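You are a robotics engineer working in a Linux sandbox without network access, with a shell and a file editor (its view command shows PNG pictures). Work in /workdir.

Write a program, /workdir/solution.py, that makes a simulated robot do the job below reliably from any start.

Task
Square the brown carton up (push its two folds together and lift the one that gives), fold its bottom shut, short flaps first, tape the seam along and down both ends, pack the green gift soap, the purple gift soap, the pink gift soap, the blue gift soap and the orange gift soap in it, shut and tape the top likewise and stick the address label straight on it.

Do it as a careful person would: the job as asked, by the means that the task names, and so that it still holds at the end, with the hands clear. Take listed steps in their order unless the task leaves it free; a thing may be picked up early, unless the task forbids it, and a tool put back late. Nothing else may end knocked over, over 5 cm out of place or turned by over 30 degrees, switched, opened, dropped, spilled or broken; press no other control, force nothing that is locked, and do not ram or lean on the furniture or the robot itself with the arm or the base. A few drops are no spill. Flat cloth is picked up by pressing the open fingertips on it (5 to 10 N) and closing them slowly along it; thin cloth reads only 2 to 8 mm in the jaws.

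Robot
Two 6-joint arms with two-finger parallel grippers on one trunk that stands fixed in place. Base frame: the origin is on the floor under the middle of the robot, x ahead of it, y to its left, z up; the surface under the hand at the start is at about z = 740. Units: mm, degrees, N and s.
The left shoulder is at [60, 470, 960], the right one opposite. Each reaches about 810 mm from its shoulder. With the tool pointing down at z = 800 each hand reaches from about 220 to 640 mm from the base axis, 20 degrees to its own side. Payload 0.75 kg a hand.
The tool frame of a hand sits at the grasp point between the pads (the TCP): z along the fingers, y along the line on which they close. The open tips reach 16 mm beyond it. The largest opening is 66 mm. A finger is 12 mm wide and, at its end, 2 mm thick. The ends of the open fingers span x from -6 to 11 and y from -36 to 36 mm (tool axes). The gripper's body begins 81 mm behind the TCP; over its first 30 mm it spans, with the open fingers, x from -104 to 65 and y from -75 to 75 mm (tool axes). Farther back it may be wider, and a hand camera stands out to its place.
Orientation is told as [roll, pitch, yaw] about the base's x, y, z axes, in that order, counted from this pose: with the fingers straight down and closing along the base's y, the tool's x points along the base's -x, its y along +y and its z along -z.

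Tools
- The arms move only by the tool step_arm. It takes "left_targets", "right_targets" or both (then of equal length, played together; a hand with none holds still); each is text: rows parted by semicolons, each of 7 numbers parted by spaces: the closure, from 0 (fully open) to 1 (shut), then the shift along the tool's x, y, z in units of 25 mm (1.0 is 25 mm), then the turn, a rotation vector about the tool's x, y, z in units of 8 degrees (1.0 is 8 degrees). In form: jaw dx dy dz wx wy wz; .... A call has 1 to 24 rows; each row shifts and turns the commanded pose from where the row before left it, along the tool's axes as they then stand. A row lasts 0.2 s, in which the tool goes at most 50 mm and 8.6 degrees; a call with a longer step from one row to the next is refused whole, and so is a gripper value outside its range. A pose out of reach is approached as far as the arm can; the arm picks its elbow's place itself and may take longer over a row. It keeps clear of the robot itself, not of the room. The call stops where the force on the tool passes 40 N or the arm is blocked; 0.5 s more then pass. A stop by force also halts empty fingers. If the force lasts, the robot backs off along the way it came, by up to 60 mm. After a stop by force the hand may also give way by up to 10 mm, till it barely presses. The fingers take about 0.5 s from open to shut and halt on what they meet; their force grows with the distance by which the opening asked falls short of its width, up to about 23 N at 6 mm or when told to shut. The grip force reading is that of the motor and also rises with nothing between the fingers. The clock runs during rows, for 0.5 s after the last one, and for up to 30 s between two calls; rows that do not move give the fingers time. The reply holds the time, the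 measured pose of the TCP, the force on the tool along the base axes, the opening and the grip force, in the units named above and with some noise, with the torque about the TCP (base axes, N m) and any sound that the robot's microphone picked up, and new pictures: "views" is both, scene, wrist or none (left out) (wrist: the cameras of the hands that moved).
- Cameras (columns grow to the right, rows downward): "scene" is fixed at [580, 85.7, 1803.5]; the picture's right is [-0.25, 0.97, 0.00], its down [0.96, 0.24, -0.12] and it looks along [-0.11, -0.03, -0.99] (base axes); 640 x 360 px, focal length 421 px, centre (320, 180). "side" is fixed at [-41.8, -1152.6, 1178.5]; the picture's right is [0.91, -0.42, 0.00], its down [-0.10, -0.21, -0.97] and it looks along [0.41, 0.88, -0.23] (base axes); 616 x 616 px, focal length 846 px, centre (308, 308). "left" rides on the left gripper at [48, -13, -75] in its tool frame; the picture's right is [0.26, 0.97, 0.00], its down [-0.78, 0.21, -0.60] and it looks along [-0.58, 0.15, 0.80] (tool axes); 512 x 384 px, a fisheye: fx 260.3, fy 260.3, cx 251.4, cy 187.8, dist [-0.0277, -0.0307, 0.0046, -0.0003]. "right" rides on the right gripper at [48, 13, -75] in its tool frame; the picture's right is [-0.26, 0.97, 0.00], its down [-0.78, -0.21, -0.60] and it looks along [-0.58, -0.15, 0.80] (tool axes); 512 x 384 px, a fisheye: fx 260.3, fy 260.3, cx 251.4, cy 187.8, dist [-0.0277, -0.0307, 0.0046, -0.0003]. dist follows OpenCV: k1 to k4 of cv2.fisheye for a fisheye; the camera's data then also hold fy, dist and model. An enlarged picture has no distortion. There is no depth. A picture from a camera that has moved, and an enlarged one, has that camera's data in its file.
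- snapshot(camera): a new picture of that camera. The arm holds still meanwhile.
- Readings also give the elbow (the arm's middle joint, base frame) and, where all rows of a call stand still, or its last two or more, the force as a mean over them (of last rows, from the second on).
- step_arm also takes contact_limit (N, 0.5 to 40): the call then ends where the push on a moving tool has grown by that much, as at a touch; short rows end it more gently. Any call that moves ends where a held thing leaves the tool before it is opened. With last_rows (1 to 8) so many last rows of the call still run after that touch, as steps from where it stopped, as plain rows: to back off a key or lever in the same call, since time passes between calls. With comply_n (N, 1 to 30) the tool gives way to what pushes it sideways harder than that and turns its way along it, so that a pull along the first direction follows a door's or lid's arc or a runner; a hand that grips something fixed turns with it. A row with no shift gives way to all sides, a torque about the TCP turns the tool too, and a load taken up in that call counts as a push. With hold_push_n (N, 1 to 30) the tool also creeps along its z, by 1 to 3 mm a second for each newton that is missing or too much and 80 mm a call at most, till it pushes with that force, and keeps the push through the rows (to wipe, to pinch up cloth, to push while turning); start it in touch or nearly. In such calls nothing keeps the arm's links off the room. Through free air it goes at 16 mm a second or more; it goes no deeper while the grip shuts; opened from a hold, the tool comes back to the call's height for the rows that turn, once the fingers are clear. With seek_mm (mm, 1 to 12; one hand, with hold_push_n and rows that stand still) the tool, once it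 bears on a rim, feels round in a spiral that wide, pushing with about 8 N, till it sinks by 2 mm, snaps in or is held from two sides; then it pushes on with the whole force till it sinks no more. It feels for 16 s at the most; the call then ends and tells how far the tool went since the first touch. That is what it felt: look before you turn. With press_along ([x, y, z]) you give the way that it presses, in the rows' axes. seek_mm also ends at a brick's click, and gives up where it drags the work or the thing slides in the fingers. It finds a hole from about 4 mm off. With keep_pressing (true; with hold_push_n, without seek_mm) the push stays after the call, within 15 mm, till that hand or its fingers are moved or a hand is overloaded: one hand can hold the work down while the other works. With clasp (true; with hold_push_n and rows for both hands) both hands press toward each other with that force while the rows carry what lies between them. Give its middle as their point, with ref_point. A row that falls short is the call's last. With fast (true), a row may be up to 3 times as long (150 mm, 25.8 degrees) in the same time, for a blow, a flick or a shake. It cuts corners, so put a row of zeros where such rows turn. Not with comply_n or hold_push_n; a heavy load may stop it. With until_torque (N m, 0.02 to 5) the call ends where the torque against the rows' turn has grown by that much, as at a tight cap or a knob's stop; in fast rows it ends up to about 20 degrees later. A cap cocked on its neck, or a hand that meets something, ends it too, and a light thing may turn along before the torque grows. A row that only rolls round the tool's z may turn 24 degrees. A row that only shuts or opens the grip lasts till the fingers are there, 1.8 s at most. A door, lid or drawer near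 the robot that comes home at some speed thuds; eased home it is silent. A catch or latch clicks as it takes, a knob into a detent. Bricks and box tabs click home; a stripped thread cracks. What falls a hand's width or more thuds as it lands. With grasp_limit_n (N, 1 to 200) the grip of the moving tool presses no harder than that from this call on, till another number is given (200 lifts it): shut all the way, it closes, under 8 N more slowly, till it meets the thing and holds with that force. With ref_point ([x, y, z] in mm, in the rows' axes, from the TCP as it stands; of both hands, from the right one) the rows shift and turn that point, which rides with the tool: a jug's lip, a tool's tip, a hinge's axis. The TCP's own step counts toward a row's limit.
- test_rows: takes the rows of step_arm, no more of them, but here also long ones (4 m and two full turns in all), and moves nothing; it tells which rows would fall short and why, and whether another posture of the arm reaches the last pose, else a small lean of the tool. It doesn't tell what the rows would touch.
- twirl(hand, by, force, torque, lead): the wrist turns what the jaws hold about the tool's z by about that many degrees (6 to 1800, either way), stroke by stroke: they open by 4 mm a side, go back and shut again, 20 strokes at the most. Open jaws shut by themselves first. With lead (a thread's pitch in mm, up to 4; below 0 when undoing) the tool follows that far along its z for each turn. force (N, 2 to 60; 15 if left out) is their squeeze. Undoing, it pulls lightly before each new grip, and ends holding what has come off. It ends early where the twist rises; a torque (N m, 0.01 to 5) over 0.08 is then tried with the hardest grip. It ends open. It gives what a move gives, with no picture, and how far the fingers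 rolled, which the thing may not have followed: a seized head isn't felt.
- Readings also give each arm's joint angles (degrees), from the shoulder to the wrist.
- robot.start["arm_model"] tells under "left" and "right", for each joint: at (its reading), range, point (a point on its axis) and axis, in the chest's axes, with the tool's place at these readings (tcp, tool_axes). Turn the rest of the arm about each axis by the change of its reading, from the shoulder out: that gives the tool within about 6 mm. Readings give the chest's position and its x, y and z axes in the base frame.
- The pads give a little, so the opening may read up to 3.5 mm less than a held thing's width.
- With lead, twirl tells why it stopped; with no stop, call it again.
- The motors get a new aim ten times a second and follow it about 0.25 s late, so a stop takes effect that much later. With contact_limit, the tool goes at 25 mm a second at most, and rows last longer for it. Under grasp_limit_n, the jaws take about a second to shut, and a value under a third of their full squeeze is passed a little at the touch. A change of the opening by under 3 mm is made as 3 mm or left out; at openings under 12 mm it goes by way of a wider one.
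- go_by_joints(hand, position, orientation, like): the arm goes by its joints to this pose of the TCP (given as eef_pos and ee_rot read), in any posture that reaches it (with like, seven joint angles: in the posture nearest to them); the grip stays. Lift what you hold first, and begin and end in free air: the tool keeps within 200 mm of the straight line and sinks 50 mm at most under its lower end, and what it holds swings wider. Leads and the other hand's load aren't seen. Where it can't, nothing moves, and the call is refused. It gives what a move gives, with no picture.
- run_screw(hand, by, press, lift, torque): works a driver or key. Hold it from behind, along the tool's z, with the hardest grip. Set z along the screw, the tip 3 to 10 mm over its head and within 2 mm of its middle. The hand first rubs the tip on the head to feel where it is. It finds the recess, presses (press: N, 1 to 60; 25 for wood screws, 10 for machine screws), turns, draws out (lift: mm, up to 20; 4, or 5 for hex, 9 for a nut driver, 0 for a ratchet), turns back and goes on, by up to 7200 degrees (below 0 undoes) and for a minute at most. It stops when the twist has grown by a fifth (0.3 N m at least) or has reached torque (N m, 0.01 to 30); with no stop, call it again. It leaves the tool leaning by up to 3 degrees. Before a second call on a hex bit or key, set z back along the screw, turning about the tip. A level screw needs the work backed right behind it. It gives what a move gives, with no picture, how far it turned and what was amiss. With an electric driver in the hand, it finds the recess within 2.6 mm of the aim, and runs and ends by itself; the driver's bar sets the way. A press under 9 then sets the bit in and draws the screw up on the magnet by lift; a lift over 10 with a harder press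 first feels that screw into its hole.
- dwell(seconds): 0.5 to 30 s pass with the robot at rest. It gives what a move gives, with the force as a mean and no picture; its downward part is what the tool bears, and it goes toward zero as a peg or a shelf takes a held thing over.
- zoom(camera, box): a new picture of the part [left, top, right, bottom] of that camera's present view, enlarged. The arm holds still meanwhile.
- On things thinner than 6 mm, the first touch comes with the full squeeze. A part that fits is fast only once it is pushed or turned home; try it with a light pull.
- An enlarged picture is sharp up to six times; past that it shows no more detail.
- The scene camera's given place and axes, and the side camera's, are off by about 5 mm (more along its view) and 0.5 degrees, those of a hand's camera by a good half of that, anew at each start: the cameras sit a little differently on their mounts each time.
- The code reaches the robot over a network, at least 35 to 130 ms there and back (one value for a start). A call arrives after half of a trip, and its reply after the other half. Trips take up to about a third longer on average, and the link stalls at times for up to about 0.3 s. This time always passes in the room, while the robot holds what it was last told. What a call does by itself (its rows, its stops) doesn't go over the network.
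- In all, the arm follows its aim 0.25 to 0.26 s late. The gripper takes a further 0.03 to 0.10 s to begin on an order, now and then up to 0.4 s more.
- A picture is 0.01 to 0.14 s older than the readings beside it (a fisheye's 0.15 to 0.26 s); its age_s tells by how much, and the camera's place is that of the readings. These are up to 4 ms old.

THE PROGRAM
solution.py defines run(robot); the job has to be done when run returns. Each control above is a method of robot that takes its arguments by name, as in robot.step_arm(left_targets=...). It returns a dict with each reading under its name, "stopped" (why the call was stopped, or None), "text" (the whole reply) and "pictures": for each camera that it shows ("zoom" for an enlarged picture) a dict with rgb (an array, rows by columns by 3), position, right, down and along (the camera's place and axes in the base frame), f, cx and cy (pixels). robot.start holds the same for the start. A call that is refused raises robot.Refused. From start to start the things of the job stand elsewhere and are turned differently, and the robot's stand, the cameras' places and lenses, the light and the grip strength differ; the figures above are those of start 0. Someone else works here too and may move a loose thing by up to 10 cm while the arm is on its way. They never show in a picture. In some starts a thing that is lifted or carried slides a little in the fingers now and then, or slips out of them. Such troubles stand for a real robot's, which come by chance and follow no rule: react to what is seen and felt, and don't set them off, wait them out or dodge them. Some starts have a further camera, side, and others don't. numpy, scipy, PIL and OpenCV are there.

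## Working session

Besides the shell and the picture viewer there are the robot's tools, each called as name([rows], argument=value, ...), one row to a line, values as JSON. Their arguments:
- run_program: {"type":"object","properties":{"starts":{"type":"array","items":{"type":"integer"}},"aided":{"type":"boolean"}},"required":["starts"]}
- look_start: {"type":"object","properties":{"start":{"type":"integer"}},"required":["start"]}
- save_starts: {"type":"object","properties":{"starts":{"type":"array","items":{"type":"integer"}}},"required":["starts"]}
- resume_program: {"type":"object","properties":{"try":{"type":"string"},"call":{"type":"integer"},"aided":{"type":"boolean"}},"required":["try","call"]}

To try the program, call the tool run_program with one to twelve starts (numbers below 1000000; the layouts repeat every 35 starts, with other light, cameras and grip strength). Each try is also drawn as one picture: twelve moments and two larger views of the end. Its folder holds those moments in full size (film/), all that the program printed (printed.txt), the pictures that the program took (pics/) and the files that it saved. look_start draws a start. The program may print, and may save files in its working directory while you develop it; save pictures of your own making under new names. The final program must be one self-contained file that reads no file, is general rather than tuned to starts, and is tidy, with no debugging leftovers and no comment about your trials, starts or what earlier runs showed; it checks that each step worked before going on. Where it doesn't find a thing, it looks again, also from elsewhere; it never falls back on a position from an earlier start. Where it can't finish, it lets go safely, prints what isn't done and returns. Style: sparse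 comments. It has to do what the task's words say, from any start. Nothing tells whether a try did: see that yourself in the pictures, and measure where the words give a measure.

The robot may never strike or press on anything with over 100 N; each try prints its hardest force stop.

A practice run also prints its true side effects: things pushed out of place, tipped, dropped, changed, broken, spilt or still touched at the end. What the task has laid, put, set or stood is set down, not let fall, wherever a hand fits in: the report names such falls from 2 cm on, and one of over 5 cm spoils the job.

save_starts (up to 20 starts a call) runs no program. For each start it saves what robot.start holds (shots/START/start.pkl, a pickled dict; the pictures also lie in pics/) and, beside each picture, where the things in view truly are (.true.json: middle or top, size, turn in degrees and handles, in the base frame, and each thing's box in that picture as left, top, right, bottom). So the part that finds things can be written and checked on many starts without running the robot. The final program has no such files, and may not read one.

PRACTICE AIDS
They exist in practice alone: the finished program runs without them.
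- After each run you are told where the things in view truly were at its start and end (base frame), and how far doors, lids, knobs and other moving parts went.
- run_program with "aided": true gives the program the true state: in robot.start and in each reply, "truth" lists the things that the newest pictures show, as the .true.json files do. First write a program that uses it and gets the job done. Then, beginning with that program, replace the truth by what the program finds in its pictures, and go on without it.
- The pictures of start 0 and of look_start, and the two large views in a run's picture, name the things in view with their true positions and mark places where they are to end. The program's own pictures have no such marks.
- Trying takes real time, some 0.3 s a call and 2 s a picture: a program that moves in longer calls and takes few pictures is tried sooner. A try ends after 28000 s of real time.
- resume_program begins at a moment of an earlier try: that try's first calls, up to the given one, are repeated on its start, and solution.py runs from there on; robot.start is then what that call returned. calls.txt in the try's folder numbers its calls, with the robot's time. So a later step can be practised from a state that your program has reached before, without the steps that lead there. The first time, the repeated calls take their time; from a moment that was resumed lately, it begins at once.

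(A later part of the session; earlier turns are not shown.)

```bash
cd /workdir && wc -l f/*.py && cat f/a_geo.py f/b_arm.py
```

```text
  141 f/a_geo.py
  415 f/b_arm.py
  153 f/c_pic.py
  156 f/d_fit.py
  107 f/e_see.py
  177 f/f_gun.py
  398 f/g_job.py
  315 f/h_job.py
   14 f/i_run.py
 1876 total
"""Square up a flat carton, shut and tape its bottom, pack five soaps, shut and tape its top, label it.

Units are mm, degrees, N and s. Places are those that the scene camera sees; each arm is tied to them
by showing that camera its fingertips.
"""
from contextlib import suppress
from itertools import product, zip_longest
from typing import NamedTuple

import cv2
import numpy as np
from scipy.optimize import least_squares, linear_sum_assignment
from scipy.spatial.transform import Rotation


class Trouble(Exception):
    """A step did not go as planned."""


# ---------------------------------------------------------------------------------------- geometry

def vec(*values):
    return np.array(values, float)


ZERO, UP = vec(0, 0, 0), vec(0, 0, 1)
TABLE = 740
FINGERS_DOWN = np.diag([-1.0, 1.0, -1.0])
norm = np.linalg.norm


def sin(angle):
    return np.sin(np.radians(angle))


def cos(angle):
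    return np.cos(np.radians(angle))


def tan(angle):
    return np.tan(np.radians(angle))


def atan(y, x):
    return np.degrees(np.arctan2(y, x))


def acos(value):
    return np.degrees(np.arccos(np.clip(value, -1, 1)))


def wrap(angle, period=360):
    return (angle + period / 2) % period - period / 2


def unit(vector):
    return vector / norm(vector)


def bearing(vector):
    return atan(vector[1], vector[0])


def heading(angle):
    return vec(cos(angle), sin(angle), 0)


def level(point, z):
    return vec(point[0], point[1], z)


def rot_y(angle):
    c, s = cos(angle), sin(angle)
    return np.array([[c, 0, s], [0, 1, 0], [-s, 0, c]])


def rot_z(angle):
    c, s = cos(angle), sin(angle)
    return np.array([[c, -s, 0], [s, c, 0], [0, 0, 1]])


def turn(axis, angle=1):
    return Rotation.from_rotvec(np.radians(axis * angle)).as_matrix()


def turn_between(first, second):
    return np.degrees(Rotation.from_matrix(first.T @ second).as_rotvec())


def aim(azimuth, dip, roll=0):
    """Tool axes with the fingers pointing toward `azimuth` and `dip` degrees below level."""
    return rot_z(azimuth) @ rot_y(90 + dip) @ rot_z(roll)


def frame(fingers, closing):
    z = unit(fingers)
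    y = unit(closing - z * (closing @ z))
    return np.column_stack([np.cross(y, z), y, z])


class Thing(NamedTuple):
    """Something that lies level, and the bearing of its length."""
    middle: np.ndarray
    angle: float

    def at(self, along, across, up=0):
        return self.middle + rot_z(self.angle) @ vec(along, across, up)

    def carrying(self, pose, goal):
        """Where a pose gets to that rides along as the thing is moved to `goal`."""
        twist = rot_z(wrap(goal.angle - self.angle, 180))
        return pose._replace(at=goal.middle + twist @ (pose.at - self.middle), rot=twist @ pose.rot)

    def ahead(self, points):
        return (points - self.middle) @ heading(self.angle)


class To(NamedTuple):
    """A waypoint of a hand's working point; what is None stays as it is."""
    at: np.ndarray = None
    rot: np.ndarray = None
    jaw: float = None
    push: np.ndarray = None

    def by(self, shift):
        return self._replace(at=self.at + shift)

    def pushing(self, force):
        return self._replace(push=force)

    def shut(self, jaw=1):
        return self._replace(jaw=jaw)

    def then(self, way):
        return To(*(old if new is None else new for old, new in zip(self, way)))

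    def toward(self, end, part):
        return To(self.at + (end.at - self.at) * part, self.rot @ turn(turn_between(self.rot, end.rot), part),
                  end.jaw, self.push + (end.push - self.push) * part)


# -------------------------------------------------------------------------------------------- arms

JOINT_RANGE = np.array([[-175, 175], [-104, 70], [2, 178], [-175, 175], [-105, 126], [-175, 175]], float)
STIFFNESS = vec(77, 477, 409, 18, 67, 19)           # N m / rad
SAG = vec(0, .11, .1, .6, .35, 0)                   # degrees / N m
STICTION = vec(.13, .29, .2, .18, .24, .13)         # degrees
STICTION_LOADED = vec(0, .055, .045, 0, 0, 0)       # degrees / N m
UPPER_ARM, FOREARM, HAND = vec(60, 0, 300), 300, 199.7
REACH = 558                                         # shoulder to wrist; farther out the joints bind
TIP = vec(0, 0, 16)
HAND_OUTLINE = np.array([(x, side * y, z) for side in (-1, 1) for x, y, z in (
    (0, 36, 16), (25, 75, -73), (-25, 75, -73), (25, 75, -98), (-25, 75, -98), (65, 25, -70),
    (-110, 25, -96), (-110, 25, -138), (-45, 35, -200), *((36, 35, -back) for back in range(125, 201, 15)))], float)
CLUTTER_TOP = 850


class Row(NamedTuple):
    """Joint angles that are wanted, and those that must be ordered to get them from soft joints."""
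    wanted: np.ndarray
    ordered: np.ndarray
    jaw: float
    push: np.ndarray
    slack: np.ndarray


def margin(q):
    return np.minimum(q - JOINT_RANGE[:, 0], JOINT_RANGE[:, 1] - q).min()


class Arm:
    def __init__(self, rig, name):
        self.rig, self.name = rig, name
        self.side = 1 if name == "right" else -1
        self.shoulder = vec(60, -470 * self.side, 960)
        self.zero = np.zeros(6)     # how far the joints truly stand from their readings
        self.bias = np.zeros(6)
        self.busy = False
        self.empty()
        self.read(rig.robot.start)
        self.rest(0)

    def empty(self):
        self.tip, self.load, self.held = TIP, 0, np.zeros((0, 3))

    def pose(self, q):
        tcp, rot, _ = self.forward(q)
        return To(tcp + rot @ self.tip, rot, self.row.jaw, self.row.push)

    @property
    def at(self):
        return self.pose(self.q).at

    @property
    def rot(self):
        return self.pose(self.q).rot

    @property
    def goal(self):
        return self.pose(self.row.wanted)

    @property
    def lag(self):
        return self.goal.at - self.at

    def read(self, reply):
        rot = Rotation.from_euler("xyz", reply[self.name + "_ee_rot"], True).as_matrix() @ FINGERS_DOWN
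        self.gap, self.force = reply[self.name + "_finger_gap"], reply[self.name + "_force"]
        self.q = np.delete(vec(*reply[self.name + "_joint angles"]), 2)
        for q in self.inverse(To(reply[self.name + "_eef_pos"] + rot @ self.tip, rot)):
            finer = wrap(q + self.zero)
            if abs(finer[4]) > 8 and np.abs(finer - self.q).max() < 5:
                self.q = finer

    def rest(self, jaw):
        self.row, self.synced = Row(self.q, self.q, jaw, ZERO, np.zeros(6)), False

    def forward(self, q):
        """The TCP, the tool's axes, and a point and an axis for each joint."""
        s, q = self.side, q + self.zero
        waist = rot_z(s * q[0])
        forearm = waist @ rot_y(q[1] + q[2])
        rolled = forearm @ rot_z(s * q[3])
        rot = rolled @ rot_y(q[4]) @ rot_z(s * q[5])
        shoulder = self.shoulder
        elbow = shoulder + waist @ rot_y(q[1]) @ UPPER_ARM
        wrist = elbow + FOREARM * forearm[:, 2]
        points = np.array([shoulder, shoulder, elbow, wrist, wrist, wrist])
        axes = np.array([s * UP, waist[:, 1], waist[:, 1], s * forearm[:, 2], rolled[:, 1], s * rot[:, 2]])
        return wrist + HAND * rot[:, 2], rot, (points, axes)

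    def wrist(self, pose):
        return pose.at - pose.rot @ (self.tip + HAND * UP) - self.shoulder

    def eased(self, pose):
        """The pose, with the hand leant back about its working point as far as the arm's reach asks."""
        wrist, point = self.wrist(pose), pose.at - self.shoulder
        if norm(wrist) <= REACH:
            return pose
        hand, distance = norm(point - wrist), norm(point)
        lean = (acos(unit(point - wrist) @ unit(point))
                - acos((hand ** 2 + distance ** 2 - REACH ** 2) / (2 * hand * distance)))
        return pose._replace(rot=turn(unit(np.cross(wrist, point)), -min(lean, 35)) @ pose.rot)

    def inverse(self, pose):
        """The joint angles for a pose, with the wrist bent either way."""
        wrist, upper, crank = self.wrist(pose), norm(UPPER_ARM), atan(UPPER_ARM[0], UPPER_ARM[2])
        span = norm(wrist)
        if span > upper + FOREARM - 1:
            return []
        waist = bearing(wrist)
        lean = acos(wrist[2] / span) - acos((upper ** 2 + span ** 2 - FOREARM ** 2) / (2 * upper * span))
        bend = acos((span ** 2 - upper ** 2 - FOREARM ** 2) / (2 * upper * FOREARM))
        w = (rot_z(waist) @ rot_y(lean + bend)).T @ pose.rot
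        return [wrap(vec(self.side * waist, lean - crank, bend + crank, self.side * atan(s * w[1, 2], s * w[0, 2]),
                         s * acos(w[2, 2]), self.side * atan(s * w[2, 1], -s * w[2, 0])) - self.zero) for s in (1, -1)]

    def track(self, poses, q):
        """Joint angles along poses, going on from q without regard to the joints' ranges."""
        path = []
        for pose in poses:
            steps = [wrap(other - q) for other in self.inverse(self.eased(pose))]
            if not steps:
                raise Trouble(f"the {self.name} hand cannot reach {pose.at.round()}")
            q = q + min(steps, key=lambda step: np.abs(step).max())
            path.append(q)

    def postures(self, poses):
        """For each way to bend the wrist: its least margin along poses, and its angles at the first."""
        poses = [pose.pushing(ZERO) for pose in poses]
        fine = poses[:1] + [a.toward(b, t) for a, b in zip(poses, poses[1:]) for t in (.25, .5, .75, 1)]
        if any(not self.inverse(self.eased(pose)) for pose in fine):
            return []
        paths = [self.track(fine, q) for q in self.inverse(self.eased(poses[0]))]
        return [(min(min(margin(q), 2 * abs(q[4])) for q in path), path[0]) for path in paths]

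    def jacobian(self, q):
        tcp, rot, (points, axes) = self.forward(q)
        return np.cross(axes, tcp + rot @ self.tip - points).T / 1000

    def gravity(self, q):
        tcp, rot, (points, axes) = self.forward(q)
        shoulder, elbow, wrist = points[1:4]
        masses = ((1, .8, shoulder + .8 * (elbow - shoulder)), (2, 1.1, (elbow + wrist) / 2),
                  (5, 1.1, wrist + 90 * rot[:, 2]), (5, self.load, tcp + 60 * rot[:, 2]))
        return sum(9.81e-3 * kg * np.cross(centre - points, axes)[:, 2] * (np.arange(6) <= last)
                   for last, kg, centre in masses)

    def rows(self, steps):
        """Turn (angles, jaw, push) steps into rows that make up for sag, friction and the push."""
        last, rows = self.row, []
        for q, jaw, push in steps:
            if margin(q) < -8 or np.abs(q - last.wanted).max() > 60:
                raise Trouble(f"the {self.name} wrist cannot turn that way")
            q = np.clip(q, *JOINT_RANGE.T)
            slack, weight = np.clip(last.slack + (q - last.wanted) / .04, -1, 1), self.gravity(q)
            ordered = (q + self.bias - SAG * weight + (STICTION + STICTION_LOADED * np.abs(weight)) * slack
                       + np.degrees(self.jacobian(q).T @ push / STIFFNESS))
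            count = self.count(last.ordered, ordered, 48, 8.4)
            rows += [Row(q, part, jaw, push, slack) for part in np.linspace(last.ordered, ordered, count + 1)[1:]]
            last = rows[-1]
        return rows

    def count(self, first, last, shift, angle):
        """How many rows a move by the joints needs to keep each within a shift and a turn."""
        parts = 1 + int(np.abs(last - first).max() / 10)
        poses = [self.forward(q - self.zero) for q in np.linspace(first, last, parts + 1)]
        return 1 + int(parts * max(max(norm(b[0] - a[0]) / shift, norm(turn_between(a[1], b[1])) / angle)
                                   for a, b in zip(poses, poses[1:])))

    def spell(self, rows):
        poses = [self.forward(row.ordered - self.zero) for row in [self.row] + rows]
        return ";".join(" ".join(f"{value:.5f}" for value in (
            row.jaw, *a[1].T @ (b[0] - a[0]) / 25, *turn_between(a[1], b[1]) / 8))
            for row, a, b in zip(rows, poses, poses[1:]))

    def sweep(self, postures, speed):
        steps, last = [], self.row.wanted
        for q in postures:
            count = max(self.count(last, q, speed * .2, 7.8), int(np.abs(q - last).max() / 14) + 1)
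            steps += [(part, self.row.jaw, ZERO) for part in np.linspace(last, q, count + 1)[1:]]
            last = q
        return steps

    def jump(self, wanted, ordered):
        tcp, rot, _ = self.forward(ordered - self.zero)
        self.rig.call("go_by_joints", hand=self.name, position=tcp.tolist(),
                      orientation=Rotation.from_matrix(rot @ FINGERS_DOWN).as_euler("xyz", True).tolist(),
                      like=np.insert(ordered, 2, 0).tolist())
        self.row, self.synced = self.row._replace(wanted=wanted, ordered=ordered), True

    def sync(self):
        """After a stop the robot's aim is only roughly known, and rows count from it."""
        if not self.synced:
            self.jump(self.row.wanted, self.row.ordered)

    def outline(self, q):
        tcp, rot, _ = self.forward(q)
        return tcp + np.vstack([HAND_OUTLINE, self.held]) @ rot.T

    def first_allowed(self, poses):
        """The first of some near poses that the robot does not find too close to its own deck."""
        for pose in map(self.goal.then, poses):
            row = self.rows([(self.track([pose], self.row.wanted)[0], pose.jaw, pose.push)])[-1]
            if "fall short" not in self.rig.call("test_rows", **{self.name + "_targets": self.spell([row])})["text"]:
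                break
        return pose

    def is_free(self, q):
        points = self.outline(q)
        other = self.rig.left if self is self.rig.right else self.rig.right
        elbow, wrist = other.forward(other.q)[2][0][2:4]
        links = np.vstack([np.linspace(elbow, wrist, 5), other.outline(other.q)])
        return (points[:, 2] > self.rig.floor(points)).all() and norm(points[:, None] - links, axis=2).min() > 55

    def route(self, goal):
        """Postures that lead to `goal`, raised at the shoulder just enough to pass over everything."""
        for lifts in sorted(product(range(0, 73, 8), repeat=2), key=lambda pair: sum(pair) + max(pair) / 2):
            vias = [np.maximum(q - vec(0, lift, 0, 0, 0, 0), np.minimum(q, JOINT_RANGE[:, 0] + 25))
                    for q, lift in zip((self.row.wanted, goal), lifts)]
            if all(map(self.is_free, vias)) and all(map(self.is_free, np.linspace(*vias, 30))):
                return vias + [goal]
        raise Trouble(f"the {self.name} arm has no free way")

    def glide(self, postures, speed=220):
        """Go through postures by the joints. Rows cannot pass a straight wrist, so that is jumped over."""
        self.bias, pending, last = np.zeros(6), [], self.row.wanted
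        self.sync()
        for q in postures:
            if last[4] * q[4] < 0:
                before, after = (last + (q - last) * np.clip((abs(last[4]) + d) / abs(q - last)[4], 0, 1)
                                 for d in (-14, 14))
                self.rig.play({self: self.sweep(pending + [before], speed)})
                self.jump(after, after)
                pending = []
            pending.append(q)
            last = q
        self.rig.play({self: self.sweep(pending, speed)})

    def posture(self, *poses):
        """The joint angles for the first pose that serve the later ones best."""
        choices = [(least, q) for least, q in self.postures(poses) if least > 0]
        if not choices:
            raise Trouble(f"the {self.name} hand cannot reach {poses[0].at.round()} and on")
        return max(choices, key=lambda c: min(c[0], 25) - np.abs(c[1] - self.q).max() / 50 + 4 * (c[1][4] > 0))[1]

    def travel(self, *poses):
        if poses[0].jaw is not None:
            self.row = self.row._replace(jaw=poses[0].jaw)
        self.glide(self.route(self.posture(*poses)))

    def approach(self, start, *later, back=UP * 70):
        self.travel(start.by(back), start, *later)
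        self.go(start)

    def move(self, *way, **options):
        self.rig.move({self: way}, **options)

    def shift(self, *shifts, **options):
        start = self.goal.at
        self.move(*(To(start + total, push=ZERO) for total in np.cumsum(shifts, axis=0)), **options)

    def go(self, *way, **options):
        self.move(*way, **options)
        self.rig.trim(self)

    def grip(self, jaw, rows=3, **options):
        self.rig.play({self: [(self.row.wanted, jaw, self.row.push)] * rows}, **options)

    def lower(self, goal):
        """Go down in short moves, so that what is in the way is noticed before it is pressed hard."""
        start = self.goal
        for part in np.linspace(0, 1, int(norm(goal.at - start.at) / 8) + 2)[1:]:
            height = self.at[2]
            self.move(start.toward(start.then(goal), part), speed=25)
            if self.lag[2] < -4.5 and height - self.at[2] < 3:
                raise Trouble(f"something is in the {self.name} hand's way")

    def feel(self, reach, step=1.5):
        """Creep down until more than the joints' friction holds the hand back; give the height at which it rests."""
        start, forces = self.goal.at, []
        for depth in np.arange(step, reach + 2 * step, step):
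            self.move(To(start - UP * depth), speed=20)
            if len(forces) > 2 and self.force[2] > 1.2 * np.median(forces) + 4:
                return self.at[2]
            forces.append(self.force[2])
        raise Trouble(f"the {self.name} hand felt nothing")

    def press(self, force):
        """Bear on what the hand touches, with every joint's friction taken up the way that it pushes."""
        self.row = self.row._replace(wanted=self.q, slack=np.clip(self.jacobian(self.q).T @ force / .3, -1, 1))
        self.move(To(push=force), To())

    def hold_down(self, pose, force):
        self.move(pose.pushing(-force / 3 * UP), speed=30)
        self.move(To(level(pose.at, max(pose.at[2], self.at[2] - 2)), push=-force * UP), To())

    def relax(self):
        self.row = self.row._replace(slack=-self.row.slack)
        self.move(To(push=ZERO), To())

    def let_go(self):
        """Set down what is still held, except the sticky label, and draw back."""
        with suppress(Trouble):
            if self.row.push.any():
                self.relax()
            if self.load:
                self.grip(1)
            if self.load and self.gap > 1:
                self.feel(self.at[2] - TABLE, 4)
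        self.tip, self.load, self.busy = TIP, 0, False
        with suppress(Trouble):
            if self.gap > 1 and not len(self.held):
                self.grip(max(.75 - self.gap / 66, 0), grasp_limit_n=200)
            if self.at[2] < 1000:
                self.shift(-40 * self.rot[:, 2], UP * 80)


class Rig:
    """Both arms, and the room that they have to keep clear of."""

    def __init__(self, robot):
        self.robot, self.sounds = robot, []
        self.left, self.right = self.arms = Arm(self, "left"), Arm(self, "right")
        self.card, self.carton = Thing(vec(540, 0, TABLE), 0), None

    def floor(self, points):
        """How high a travelling hand must stay over these places."""
        floor = np.clip(TABLE + 1.6 * (self.card.ahead(points) + 40), CLUTTER_TOP, 1040)
        if self.carton is not None:
            floor = np.maximum(floor, self.carton.roof(points))
        return floor

    def call(self, tool, **options):
        try:
            reply = getattr(self.robot, tool)(**options)
        except self.robot.Refused as refusal:
            raise Trouble(f"{tool} was refused: {refusal}") from None
        for line in reply["text"].splitlines():
            if line.startswith("heard:"):
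                self.sounds += line[6:].replace(",", " ").split()
        for arm in self.arms if "left_eef_pos" in reply else ():
            arm.read(reply)
            if reply["stopped"]:
                arm.rest(arm.row.jaw)
            if arm.name + " hand out of reach" in reply["text"]:
                arm.synced = False
        if reply["stopped"]:
            raise Trouble(reply["stopped"])
        return reply

    def play(self, paths, **options):
        paths = {arm: arm.rows(steps) for arm, steps in paths.items()}
        count = max(map(len, paths.values()))
        for first in range(0, count, 24):
            targets = {}
            for arm, rows in paths.items():
                rows = (rows + rows[-1:] * count)[first:min(first + 24, count)]
                targets[arm.name + "_targets"], arm.row = arm.spell(rows), rows[-1]
            self.call("step_arm", views="none", **targets, **options)

    def move(self, ways, speed=100, spin=38, **options):
        """Take the hands through their waypoints on straight lines, in step with each other."""
        now, poses = {arm: arm.goal for arm in ways}, {arm: [] for arm in ways}
        for stage in zip_longest(*ways.values(), fillvalue=To()):
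            legs = {arm: (now[arm], now[arm].then(way)) for arm, way in zip(ways, stage)}
            count = int(np.ceil(max(max(5 * norm(b.at - a.at) / speed, 5 * norm(turn_between(a.rot, b.rot)) / spin,
                                        norm(b.push - a.push) / 3, 1) for a, b in legs.values())))
            for arm, (start, end) in legs.items():
                poses[arm] += [start.toward(end, (i + 1) / count) for i in range(count)]
                now[arm] = end
        self.play({arm: [(q, pose.jaw, pose.push) for q, pose in zip(arm.track(path, arm.row.wanted), path)]
                   for arm, path in poses.items()}, **options)

    def trim(self, *arms):
        """Work off what is left of the hands' lag in free air."""
        for _ in range(2):
            arms = [arm for arm in arms if norm(arm.lag) > 1]
            for arm in arms:
                error, slack = arm.row.wanted - arm.q, arm.row.slack
                off = np.abs(error) > .05
                arm.bias = np.clip(arm.bias + .7 * error * off * (np.abs(slack) > .99), -.35, .35)
                arm.row = arm.row._replace(slack=np.where(off, np.sign(error), slack))
            if arms:
                self.move({arm: [To()] * 2 for arm in arms})

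    def follow(self, ways, tolerance=5, tries=3, most=12):
        """Like move, against a resistance: the push grows with the lag, up to `most` each way."""
        for stage in zip(*ways.values()):
            for _ in range(tries):
                steps = {}
                for arm, way in zip(ways, stage):
                    jacobian = arm.jacobian(arm.q)
                    give, axes = np.linalg.eigh(1000 * (jacobian / STIFFNESS) @ jacobian.T)
                    push = axes.T @ arm.row.push + .7 * np.minimum(1 / give, 1.2) * (axes.T @ arm.lag)
                    steps[arm] = [way.pushing(axes @ np.clip(push, -most, most))]
                self.move(steps, speed=60)
                if all(norm(arm.lag) < tolerance for arm in ways):
                    break

    def wait(self, seconds):
        self.call("dwell", seconds=seconds)

    def tuck(self, *arms):
        """Fold arms away, out of the scene camera's sight and each other's way."""
        routes = {}
        for arm in arms or [arm for arm in self.arms if not arm.busy]:
            goal = np.r_[-50, -45, 122, arm.row.wanted[3:]]
            if np.abs(goal - arm.row.wanted).max() > 1:
                arm.sync()
                arm.bias, routes[arm] = np.zeros(6), arm.sweep(arm.route(goal), speed=235)
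        if routes:
            self.play(routes)
```

```bash
cd /workdir && cat f/h_job.py f/i_run.py
```

```text
    # ----------------------------------------------------------------------------- turning it over

    def turn_over(self):
        if self.carton.stance == ON_FLAPS:
            self.clasp(Carton(ON_END, self.turning_place + vec(0, 30, 0), 90), self.carton.middle - self.carton.u * 15, 0)
        if self.carton.stance == ON_END:
            self.clasp(Carton(STANDING, self.turning_place, 90), self.carton.middle - self.carton.u * 24, 90)

    def clasp(self, goal, middle, roll):
        """Roll the carton by a quarter turn between the right hand's open tips and the left hand's shut ones."""
        box = self.carton

        def pose(arm, part, gap=None, back=0):
            swing = (goal.angle - box.angle) * part
            at = middle - arm.side * box.n * (78 + back)
            way = To(at, turn(box.n, roll) @ aim(box.angle, 13), 0)
            if gap is not None:
                way = box.tumbled(box.top + (goal.top - box.top) * part, rot_z(swing) @ turn(box.n, -90 * part), gap)(way)
            if arm is self.right:
                return way
            square = box.angle + swing + 180
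            return To(way.at, aim(square + np.clip(wrap(bearing(way.at - arm.shoulder) - square), -25, 25), 13), 1)

        def carry(arm):
            steps = [(0, None)] + [(part, 22) for part in np.linspace(0, 1, 13)] + [(1, -1)]
            return [pose(arm, part, gap).pushing(7 * arm.side * heading(box.angle + (goal.angle - box.angle) * part))
                    for part, gap in steps]

        for arm in self.rig.arms:
            arm.approach(pose(arm, 0, back=30), *carry(arm), back=UP * 90)
        self.rig.move({arm: [pose(arm, 0, back=10)] for arm in self.rig.arms})
        self.rig.trim(*self.rig.arms)
        self.rig.move({arm: carry(arm)[:1] for arm in self.rig.arms}, speed=25)
        self.rig.move({arm: carry(arm)[1:] for arm in self.rig.arms}, speed=55, spin=20)
        self.rig.move({arm: [pose(arm, 1, -1, 3).pushing(ZERO), pose(arm, 1, 5, 22)] for arm in self.rig.arms}, speed=40)
        self.rig.move({arm: [pose(arm, 1, 110, 40)] for arm in self.rig.arms})
        self.look(goal, corner=4, flaps=8)

    def drag(self, place, angle):
        """Slide the open carton by its near short flap."""
        box, arm = self.carton, self.left
        goal = box.moved(place, angle)
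        if norm(goal.top - box.top) < 12 and abs(goal.angle - box.angle) < 5:
            return
        arm.tip = ZERO
        way = [To(box.at(LONG, 0, 36) * (1 - t) + goal.at(LONG, 0, 36) * t,
                  aim(box.angle + (goal.angle - box.angle) * t + 180, 80)) for t in np.linspace(0, 1, 7)]
        arm.approach(way[0].by(UP * 75).shut(.35), *way, back=UP * 20)
        arm.go(way[0])
        arm.grip(1, rows=4, grasp_limit_n=200)
        if not 1 < arm.gap < 8:
            raise Trouble("the flap is not in the jaws")
        arm.move(*way[1:], speed=50, spin=15)
        self.rig.follow({arm: way[-1:]}, tolerance=2.5)
        arm.move(To(jaw=.35, push=ZERO), To(), To())
        arm.shift(UP * 80)
        arm.empty()
        self.look(goal, flaps=10)

    def break_in(self):
        """The long flaps are too stiff at first to be folded without shifting the carton."""
        self.splay((62, -20, 10), (58, 30, 30), SPLAYED)

    def splay(self, left, right, outcome):
        """Take each long flap in a hand and bend it outward through these angles."""
        box = self.carton
        angles = {arm: (-now * (abs(now) > 12), *later)
                  for arm, now, later in zip(self.rig.arms, box.flaps[2:], (left, right))}

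        def pose(arm, stage, length=44):
            swing = turn(box.u, -arm.side * np.interp(stage, range(len(left) + 1), angles[arm]))
            return To(box.at(42 + arm.side * 33, -arm.side * SHORT, -2) + swing @ UP * length, swing @ aim(box.angle - 90, 88))

        def bend(first, last):
            self.rig.move({arm: [pose(arm, stage) for stage in np.linspace(first, last, 9)[1:]]
                           for arm in self.rig.arms}, spin=20)

        for arm in self.rig.arms:
            arm.tip = ZERO
            arm.approach(pose(arm, 0, 115).shut(.3), *(pose(arm, stage / 2) for stage in range(5)), back=UP * 20)
        self.rig.move({arm: [pose(arm, 0)] for arm in self.rig.arms})
        self.rig.trim(*self.rig.arms)
        self.rig.move({arm: [To(jaw=1)] * 4 for arm in self.rig.arms}, grasp_limit_n=200)
        if not all(1 < arm.gap < 8 for arm in self.rig.arms):
            raise Trouble("a flap is not in the jaws")
        for stage in range(1, len(left) + 1):
            bend(stage - 1, stage)
            self.rig.wait(2 if stage < len(left) else .5)
        self.rig.move({arm: [To(jaw=.45)] * 3 + [pose(arm, len(left), 115)] for arm in self.rig.arms})
        for arm in self.rig.arms:
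            arm.shift(UP * 40)
            arm.empty()
        self.look(box.folded(*box.flaps[:2], *outcome), flaps=(8, 8, 20, 20))

    # ------------------------------------------------------------------------------------- packing

    def pack(self, colour):
        """After a slip the soap may lie lower, beside its board, or in the carton already."""
        self.rig.tuck()
        box, depth = self.carton, 7 if colour in self.inside_without else 2
        inside = self.eye.close_up(box.top, 300).colours(grid(box.at(0, 0, -50), box.angle, 60, 95, 3))
        inside = np.log(cv2.blur(inside, (3, 3)) + 10)
        change = norm(inside - self.inside_without.setdefault(colour, inside), axis=2)
        try:
            self.find_soap(colour)
        except Trouble:
            if np.mean(change > .4) < .05:
                raise
        else:
            self.put_soap(colour, depth)
        del self.soaps[colour]

    def put_soap(self, colour, depth):
        box, arm = self.carton, self.left
        along, lean, rise = SLOTS[colour]

        def above(z, dip=75):
            return To(level(box.at(along, -22, 0), z), turn(box.n, lean) @ aim(box.angle + 180, dip))

        way = [above(955, 60), above(892, 73), above(830 + rise)]
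        grip, dip = self.take_soap(colour, depth, way)
        try:
            arm.move(grip.by(UP * 45).shut(), grip.by(UP * 175).shut(), way[0], speed=150)
            self.rig.trim(arm)
            arm.move(*way[1:])
            with suppress(Trouble):
                arm.lower(above(753 + rise + 29 * cos(lean) + 25 * sin(abs(lean)) + 39 * sin(75 - dip)))
            if arm.at[2] > box.top[2] + 8:
                raise Trouble(f"the {colour} soap does not go into the carton")
        except Trouble:
            if 43 < arm.gap < 55:
                arm.move(To(level(arm.at, 955)), grip.by(UP * 175).shut(), grip.by(UP * 30).shut())
            raise
        if not 43 < arm.gap < 55:
            raise Trouble(f"the {colour} soap slipped")
        arm.grip(.11)
        arm.load = 0
        arm.move(To(arm.goal.at - arm.rot[:, 2] * 20), *way[1::-1])
        arm.empty()
        self.look(box.folded(0, 0, *SPLAYED), flaps=8)

    def take_soap(self, colour, depth, way):
        arm, soap = self.left, self.soaps[colour]
        arm.tip = ZERO
        grip, dip = self.soap_grip(soap, depth, way)
        arm.approach(grip.by(UP * 62), grip, grip.by(UP * 175), *way, back=UP * 53)
        seen = refined(self.eye.glance(arm), soap, SOAP, 14, 12)
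        if not seen:
            raise Trouble(f"the {colour} soap is not under the hand")
        grip = soap.carrying(grip, seen)
        arm.go(grip.by(UP * 24), speed=60)
        arm.lower(grip)
        arm.grip(1, rows=6, grasp_limit_n=16)
        if not 48 < arm.gap < 55:
            raise Trouble(f"the {colour} soap is not well in the jaws")
        arm.load = .11
        return grip, dip

    def find_soap(self, colour):
        """The soap on the table that lies nearest to where this one was seen last."""
        def finder(picture):
            others = [soap.middle for name, soap in self.soaps.items() if name != colour]
            soaps = [soap for soap in find_soaps(picture, near, 270) if not self.carton.roof(soap.middle[None], -8).any()
                     and all(norm(soap.middle - other) > 12 for other in others)]
            return min(soaps, key=lambda soap: norm(soap.middle - near), default=None)

        near = self.soaps[colour].middle
        self.soaps[colour] = self.eye.find(f"the {colour} soap", finder, near, 320)

    def soap_grip(self, soap, depth, way):
        """The most upright grip across the soap that the arm can reach and carry on from."""
        def pose(azimuth, dip, side):
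            return To(soap.at(0, 0, -depth), aim(azimuth, dip) @ turn(vec(1, 0, 0), side), 0)

        def cost(choice):
            grip = pose(*choice)
            outline = grip.at + HAND_OUTLINE @ grip.rot.T
            return (10 * max(norm(arm.wrist(grip)) - REACH, 0) + 60 * any(outline[:, 2] < self.carton.roof(outline, 6))
                    - choice[1] + 2 * abs(choice[2]) + 15 * grip.rot[1, 2])

        arm = self.left
        for choice in sorted(product((soap.angle, soap.angle + 180), (75, 68, 62, 56), (0, 8, -8, 15, -15, 22, -22)),
                             key=cost):
            grip = pose(*choice)
            if any(least > 8 for least, _ in arm.postures([grip.by(UP * 115), grip, grip.by(UP * 175), *way])):
                return grip, choice[1]
        raise Trouble("a soap is out of reach")

    # ---------------------------------------------------------------------------- folding the top

    def fold_top(self):
        """The soaps stop the short flaps at level, so they have to be held until a long flap is over them."""
        begun = self.carton.flaps[2] > 35 and self.carton.flaps[:2].min() > 45
        if not begun and self.carton.flaps[2:].max() > -15:
            self.splay((50, 22), (47, 26), (-21, -27))
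        box, left, right, pose = self.carton, self.left, self.right, self.on_long_flap
        if not begun:
            self.hold_short_flaps()
            left.approach(pose(left, -32, 50, 22), pose(left, 85, 50), back=UP * 70)
            self.rig.follow({left: [pose(left, angle, 50) for angle in np.linspace(-30, 72, 8)]})
            right.shift(right.rot[:, 2] * -40, UP * 110 - box.n * 40)
            right.empty()
        else:
            left.approach(pose(left, 20, 50, 18), pose(left, 85, 50), back=UP * 70)
            self.rig.follow({left: [pose(left, 40, 50), pose(left, 56, 50)]})
        self.rig.follow({left: [pose(left, 72, 50), pose(left, 86, 50)]})
        left.move(self.brace().by(UP * 3).pushing(-3 * UP), speed=60)
        left.hold_down(self.brace(), 16)
        right.approach(pose(right, -32, off=22), pose(right, 85), back=UP * 70 - box.u * 20)
        self.rig.follow({right: [pose(right, angle) for angle in np.linspace(-30, 86, 9)]})
        self.leave_long_flaps()

    def hold_short_flaps(self):
        """Each hand folds one in; then the right hand's open fingers wedge between the two."""
        box, left, right = self.carton, self.left, self.right

        def pose(arm, angle):
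            length = np.interp(angle, (40, 100), (48, 56 if arm is right else 38))
            at = (box.at(-arm.side * LONG, -10, -6)
                  + flap_point(arm.side * box.u, max(angle, 0), length, np.interp(angle, (-20, 0, 90), (25, 8, 2))))
            if arm is left:
                return To(at, aim(box.angle - 90, 47), 1)
            return To(at, frame(tan(15) * box.n - UP, box.u), 0)

        right.tip = vec(0, -33, 16)
        for arm in self.rig.arms:
            arm.approach(pose(arm, -20), pose(arm, 50), pose(arm, 100), back=UP * 80)
        self.rig.follow({arm: [pose(arm, angle) for angle in np.linspace(0, 100, 7)] for arm in self.rig.arms})
        self.rig.follow({right: [To(box.at(along, -10, -18)) for along in (-44, -34)]}, tolerance=3)
        right.move(To(box.at(-34, -10, -26), push=-14 * UP))
        left.shift(box.u * 55 + UP * 55, box.n * 30 + UP * 60)

    # ----------------------------------------------------------------------------------- labelling

    def stick_label(self):
        untouched = self.pinch is None
        if untouched or not self.label_at(self.label_place()):
            if untouched or self.label_at(self.label):
                self.take_label()
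            self.lay_label()
        self.press_label()

    def label_place(self, up=1):
        return Thing(self.carton.at(0, LABEL_ACROSS, up), self.carton.angle - 90)

    def label_at(self, place):
        return find_label(self.eye.close_up(place.middle, 260), place.middle, 70, place.angle)

    def take_label(self):
        """Pinch the corner that juts out over the feeder, and peel the label off."""
        label, arm = self.find_label(self.label.middle, 120), self.right
        arm.empty()
        arm.tip = ZERO
        grips = [To(label.at(*LABEL_GRIP, 2), frame(aim(label.angle + azimuth, 16)[:, 2], UP), .65)
                 for azimuth in range(75, 100, 5)]
        starts = [grip.by(-50 * grip.rot[:, 2]) for grip in grips]
        arm.travel(starts[1].by(UP * 130), starts[1], grips[1])
        start = arm.first_allowed(starts)
        grip = start.by(50 * start.rot[:, 2])
        arm.go(start)
        arm.go(grip, speed=40)
        arm.grip(1, rows=5, grasp_limit_n=200)
        self.label, self.pinch = label, grip.shut()
        arm.held = np.array([(label.at(a, b) - grip.at) @ grip.rot for a in (-57, 57) for b in (-38, 38)])
        arm.shift(UP * 20, UP * 50 - heading(label.angle) * 10, speed=30)
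        arm.shift(UP * 100)

    def lay_label(self):
        """Lay it beside the seam, far end first, and hold that end down while the jaws let go."""
        box, arm, other, above = self.carton, self.right, self.left, self.label_place(47)
        arm.tip = ZERO
        hover = self.label.carrying(self.pinch, above)
        hover = hover._replace(rot=turn(box.n, -10) @ hover.rot)
        pin = To(box.at(-25, LABEL_ACROSS, 0), aim(bearing(box.top - other.shoulder) - 4, 46), 1)
        other.travel(pin.by(UP * 100 + box.n * 120), pin)
        arm.approach(hover, hover.by(-UP * 35), back=UP * 95)
        held = refined(self.eye.close_up(box.top, 300), above, drooping_label(hover.at[2]), 20, 15)
        if not held:
            raise Trouble("the label is not in the jaws")
        laid = held.carrying(arm.pose(arm.q), self.label_place(12))
        arm.go(laid.by(UP * 20), laid, speed=30)
        other.go(pin.by(UP * 30))
        other.move(pin.pushing(-8 * UP), speed=30)
        arm.grip(.85)
        arm.move(To(laid.at - 36 * box.n, turn(box.u, 12) @ laid.rot), speed=25)
        arm.grip(1)
        other.shift(UP * 40, UP * 50 + box.n * 110)
        arm.shift(UP * 110)
        self.look()
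        if not self.label_at(self.label_place()):
            raise Trouble("the label has not stayed on the carton")

    def press_label(self):
        box, arm, place = self.carton, self.right, self.label_place()
        arm.empty()
        label = self.find_label(place.middle, 70, place.angle)
        dabs = [To(label.at(along, across), aim(box.angle, 72), 1) for along, across in (
            (0, 0), (0, 26), (-44, 26), (-44, 0), (-44, -24), (0, -24), (44, -24), (44, 0), (44, 26))]
        arm.approach(dabs[0].by(UP * 15), *dabs, back=UP * 90)
        for dab in dabs:
            arm.move(dab.by(UP * 10), dab.pushing(-7 * UP), To(), dab.by(UP * 10).pushing(ZERO), speed=50)
        arm.shift(UP * 90)
        self.look()
        if abs(self.find_label(label.middle, 70, label.angle).angle - self.label_place().angle) > 8:
            raise Trouble("the label is askew")


def flap_point(inward, angle, length, off):
    """From a flap's hinge to a point `off` outside its face, when it is folded in by `angle`."""
    return length * (inward * sin(angle) + UP * cos(angle)) + off * (UP * sin(angle) - inward * cos(angle))


SPLAYED = (-4, -29)
SLOTS = dict(zip(WRAPPERS, ((-52, -20, 0), (52, 20, 0), (0, 0, 0), (-50, -18, 30), (50, 18, 30))))
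LABEL_GRIP, LABEL_ACROSS = (-49, -24), -32


def run(robot):
    job = Job(robot)
    steps = job.steps()
    for index, (_, step) in enumerate(steps):
        try:
            job.attempt(step)
        except Trouble as trouble:
            with suppress(Trouble):
                job.rig.tuck()
            print(f"Stopped, as {trouble}. Not done:", "; ".join(name for name, _ in steps[index:]))
            return
    print("The carton is packed, taped and labelled.")
```

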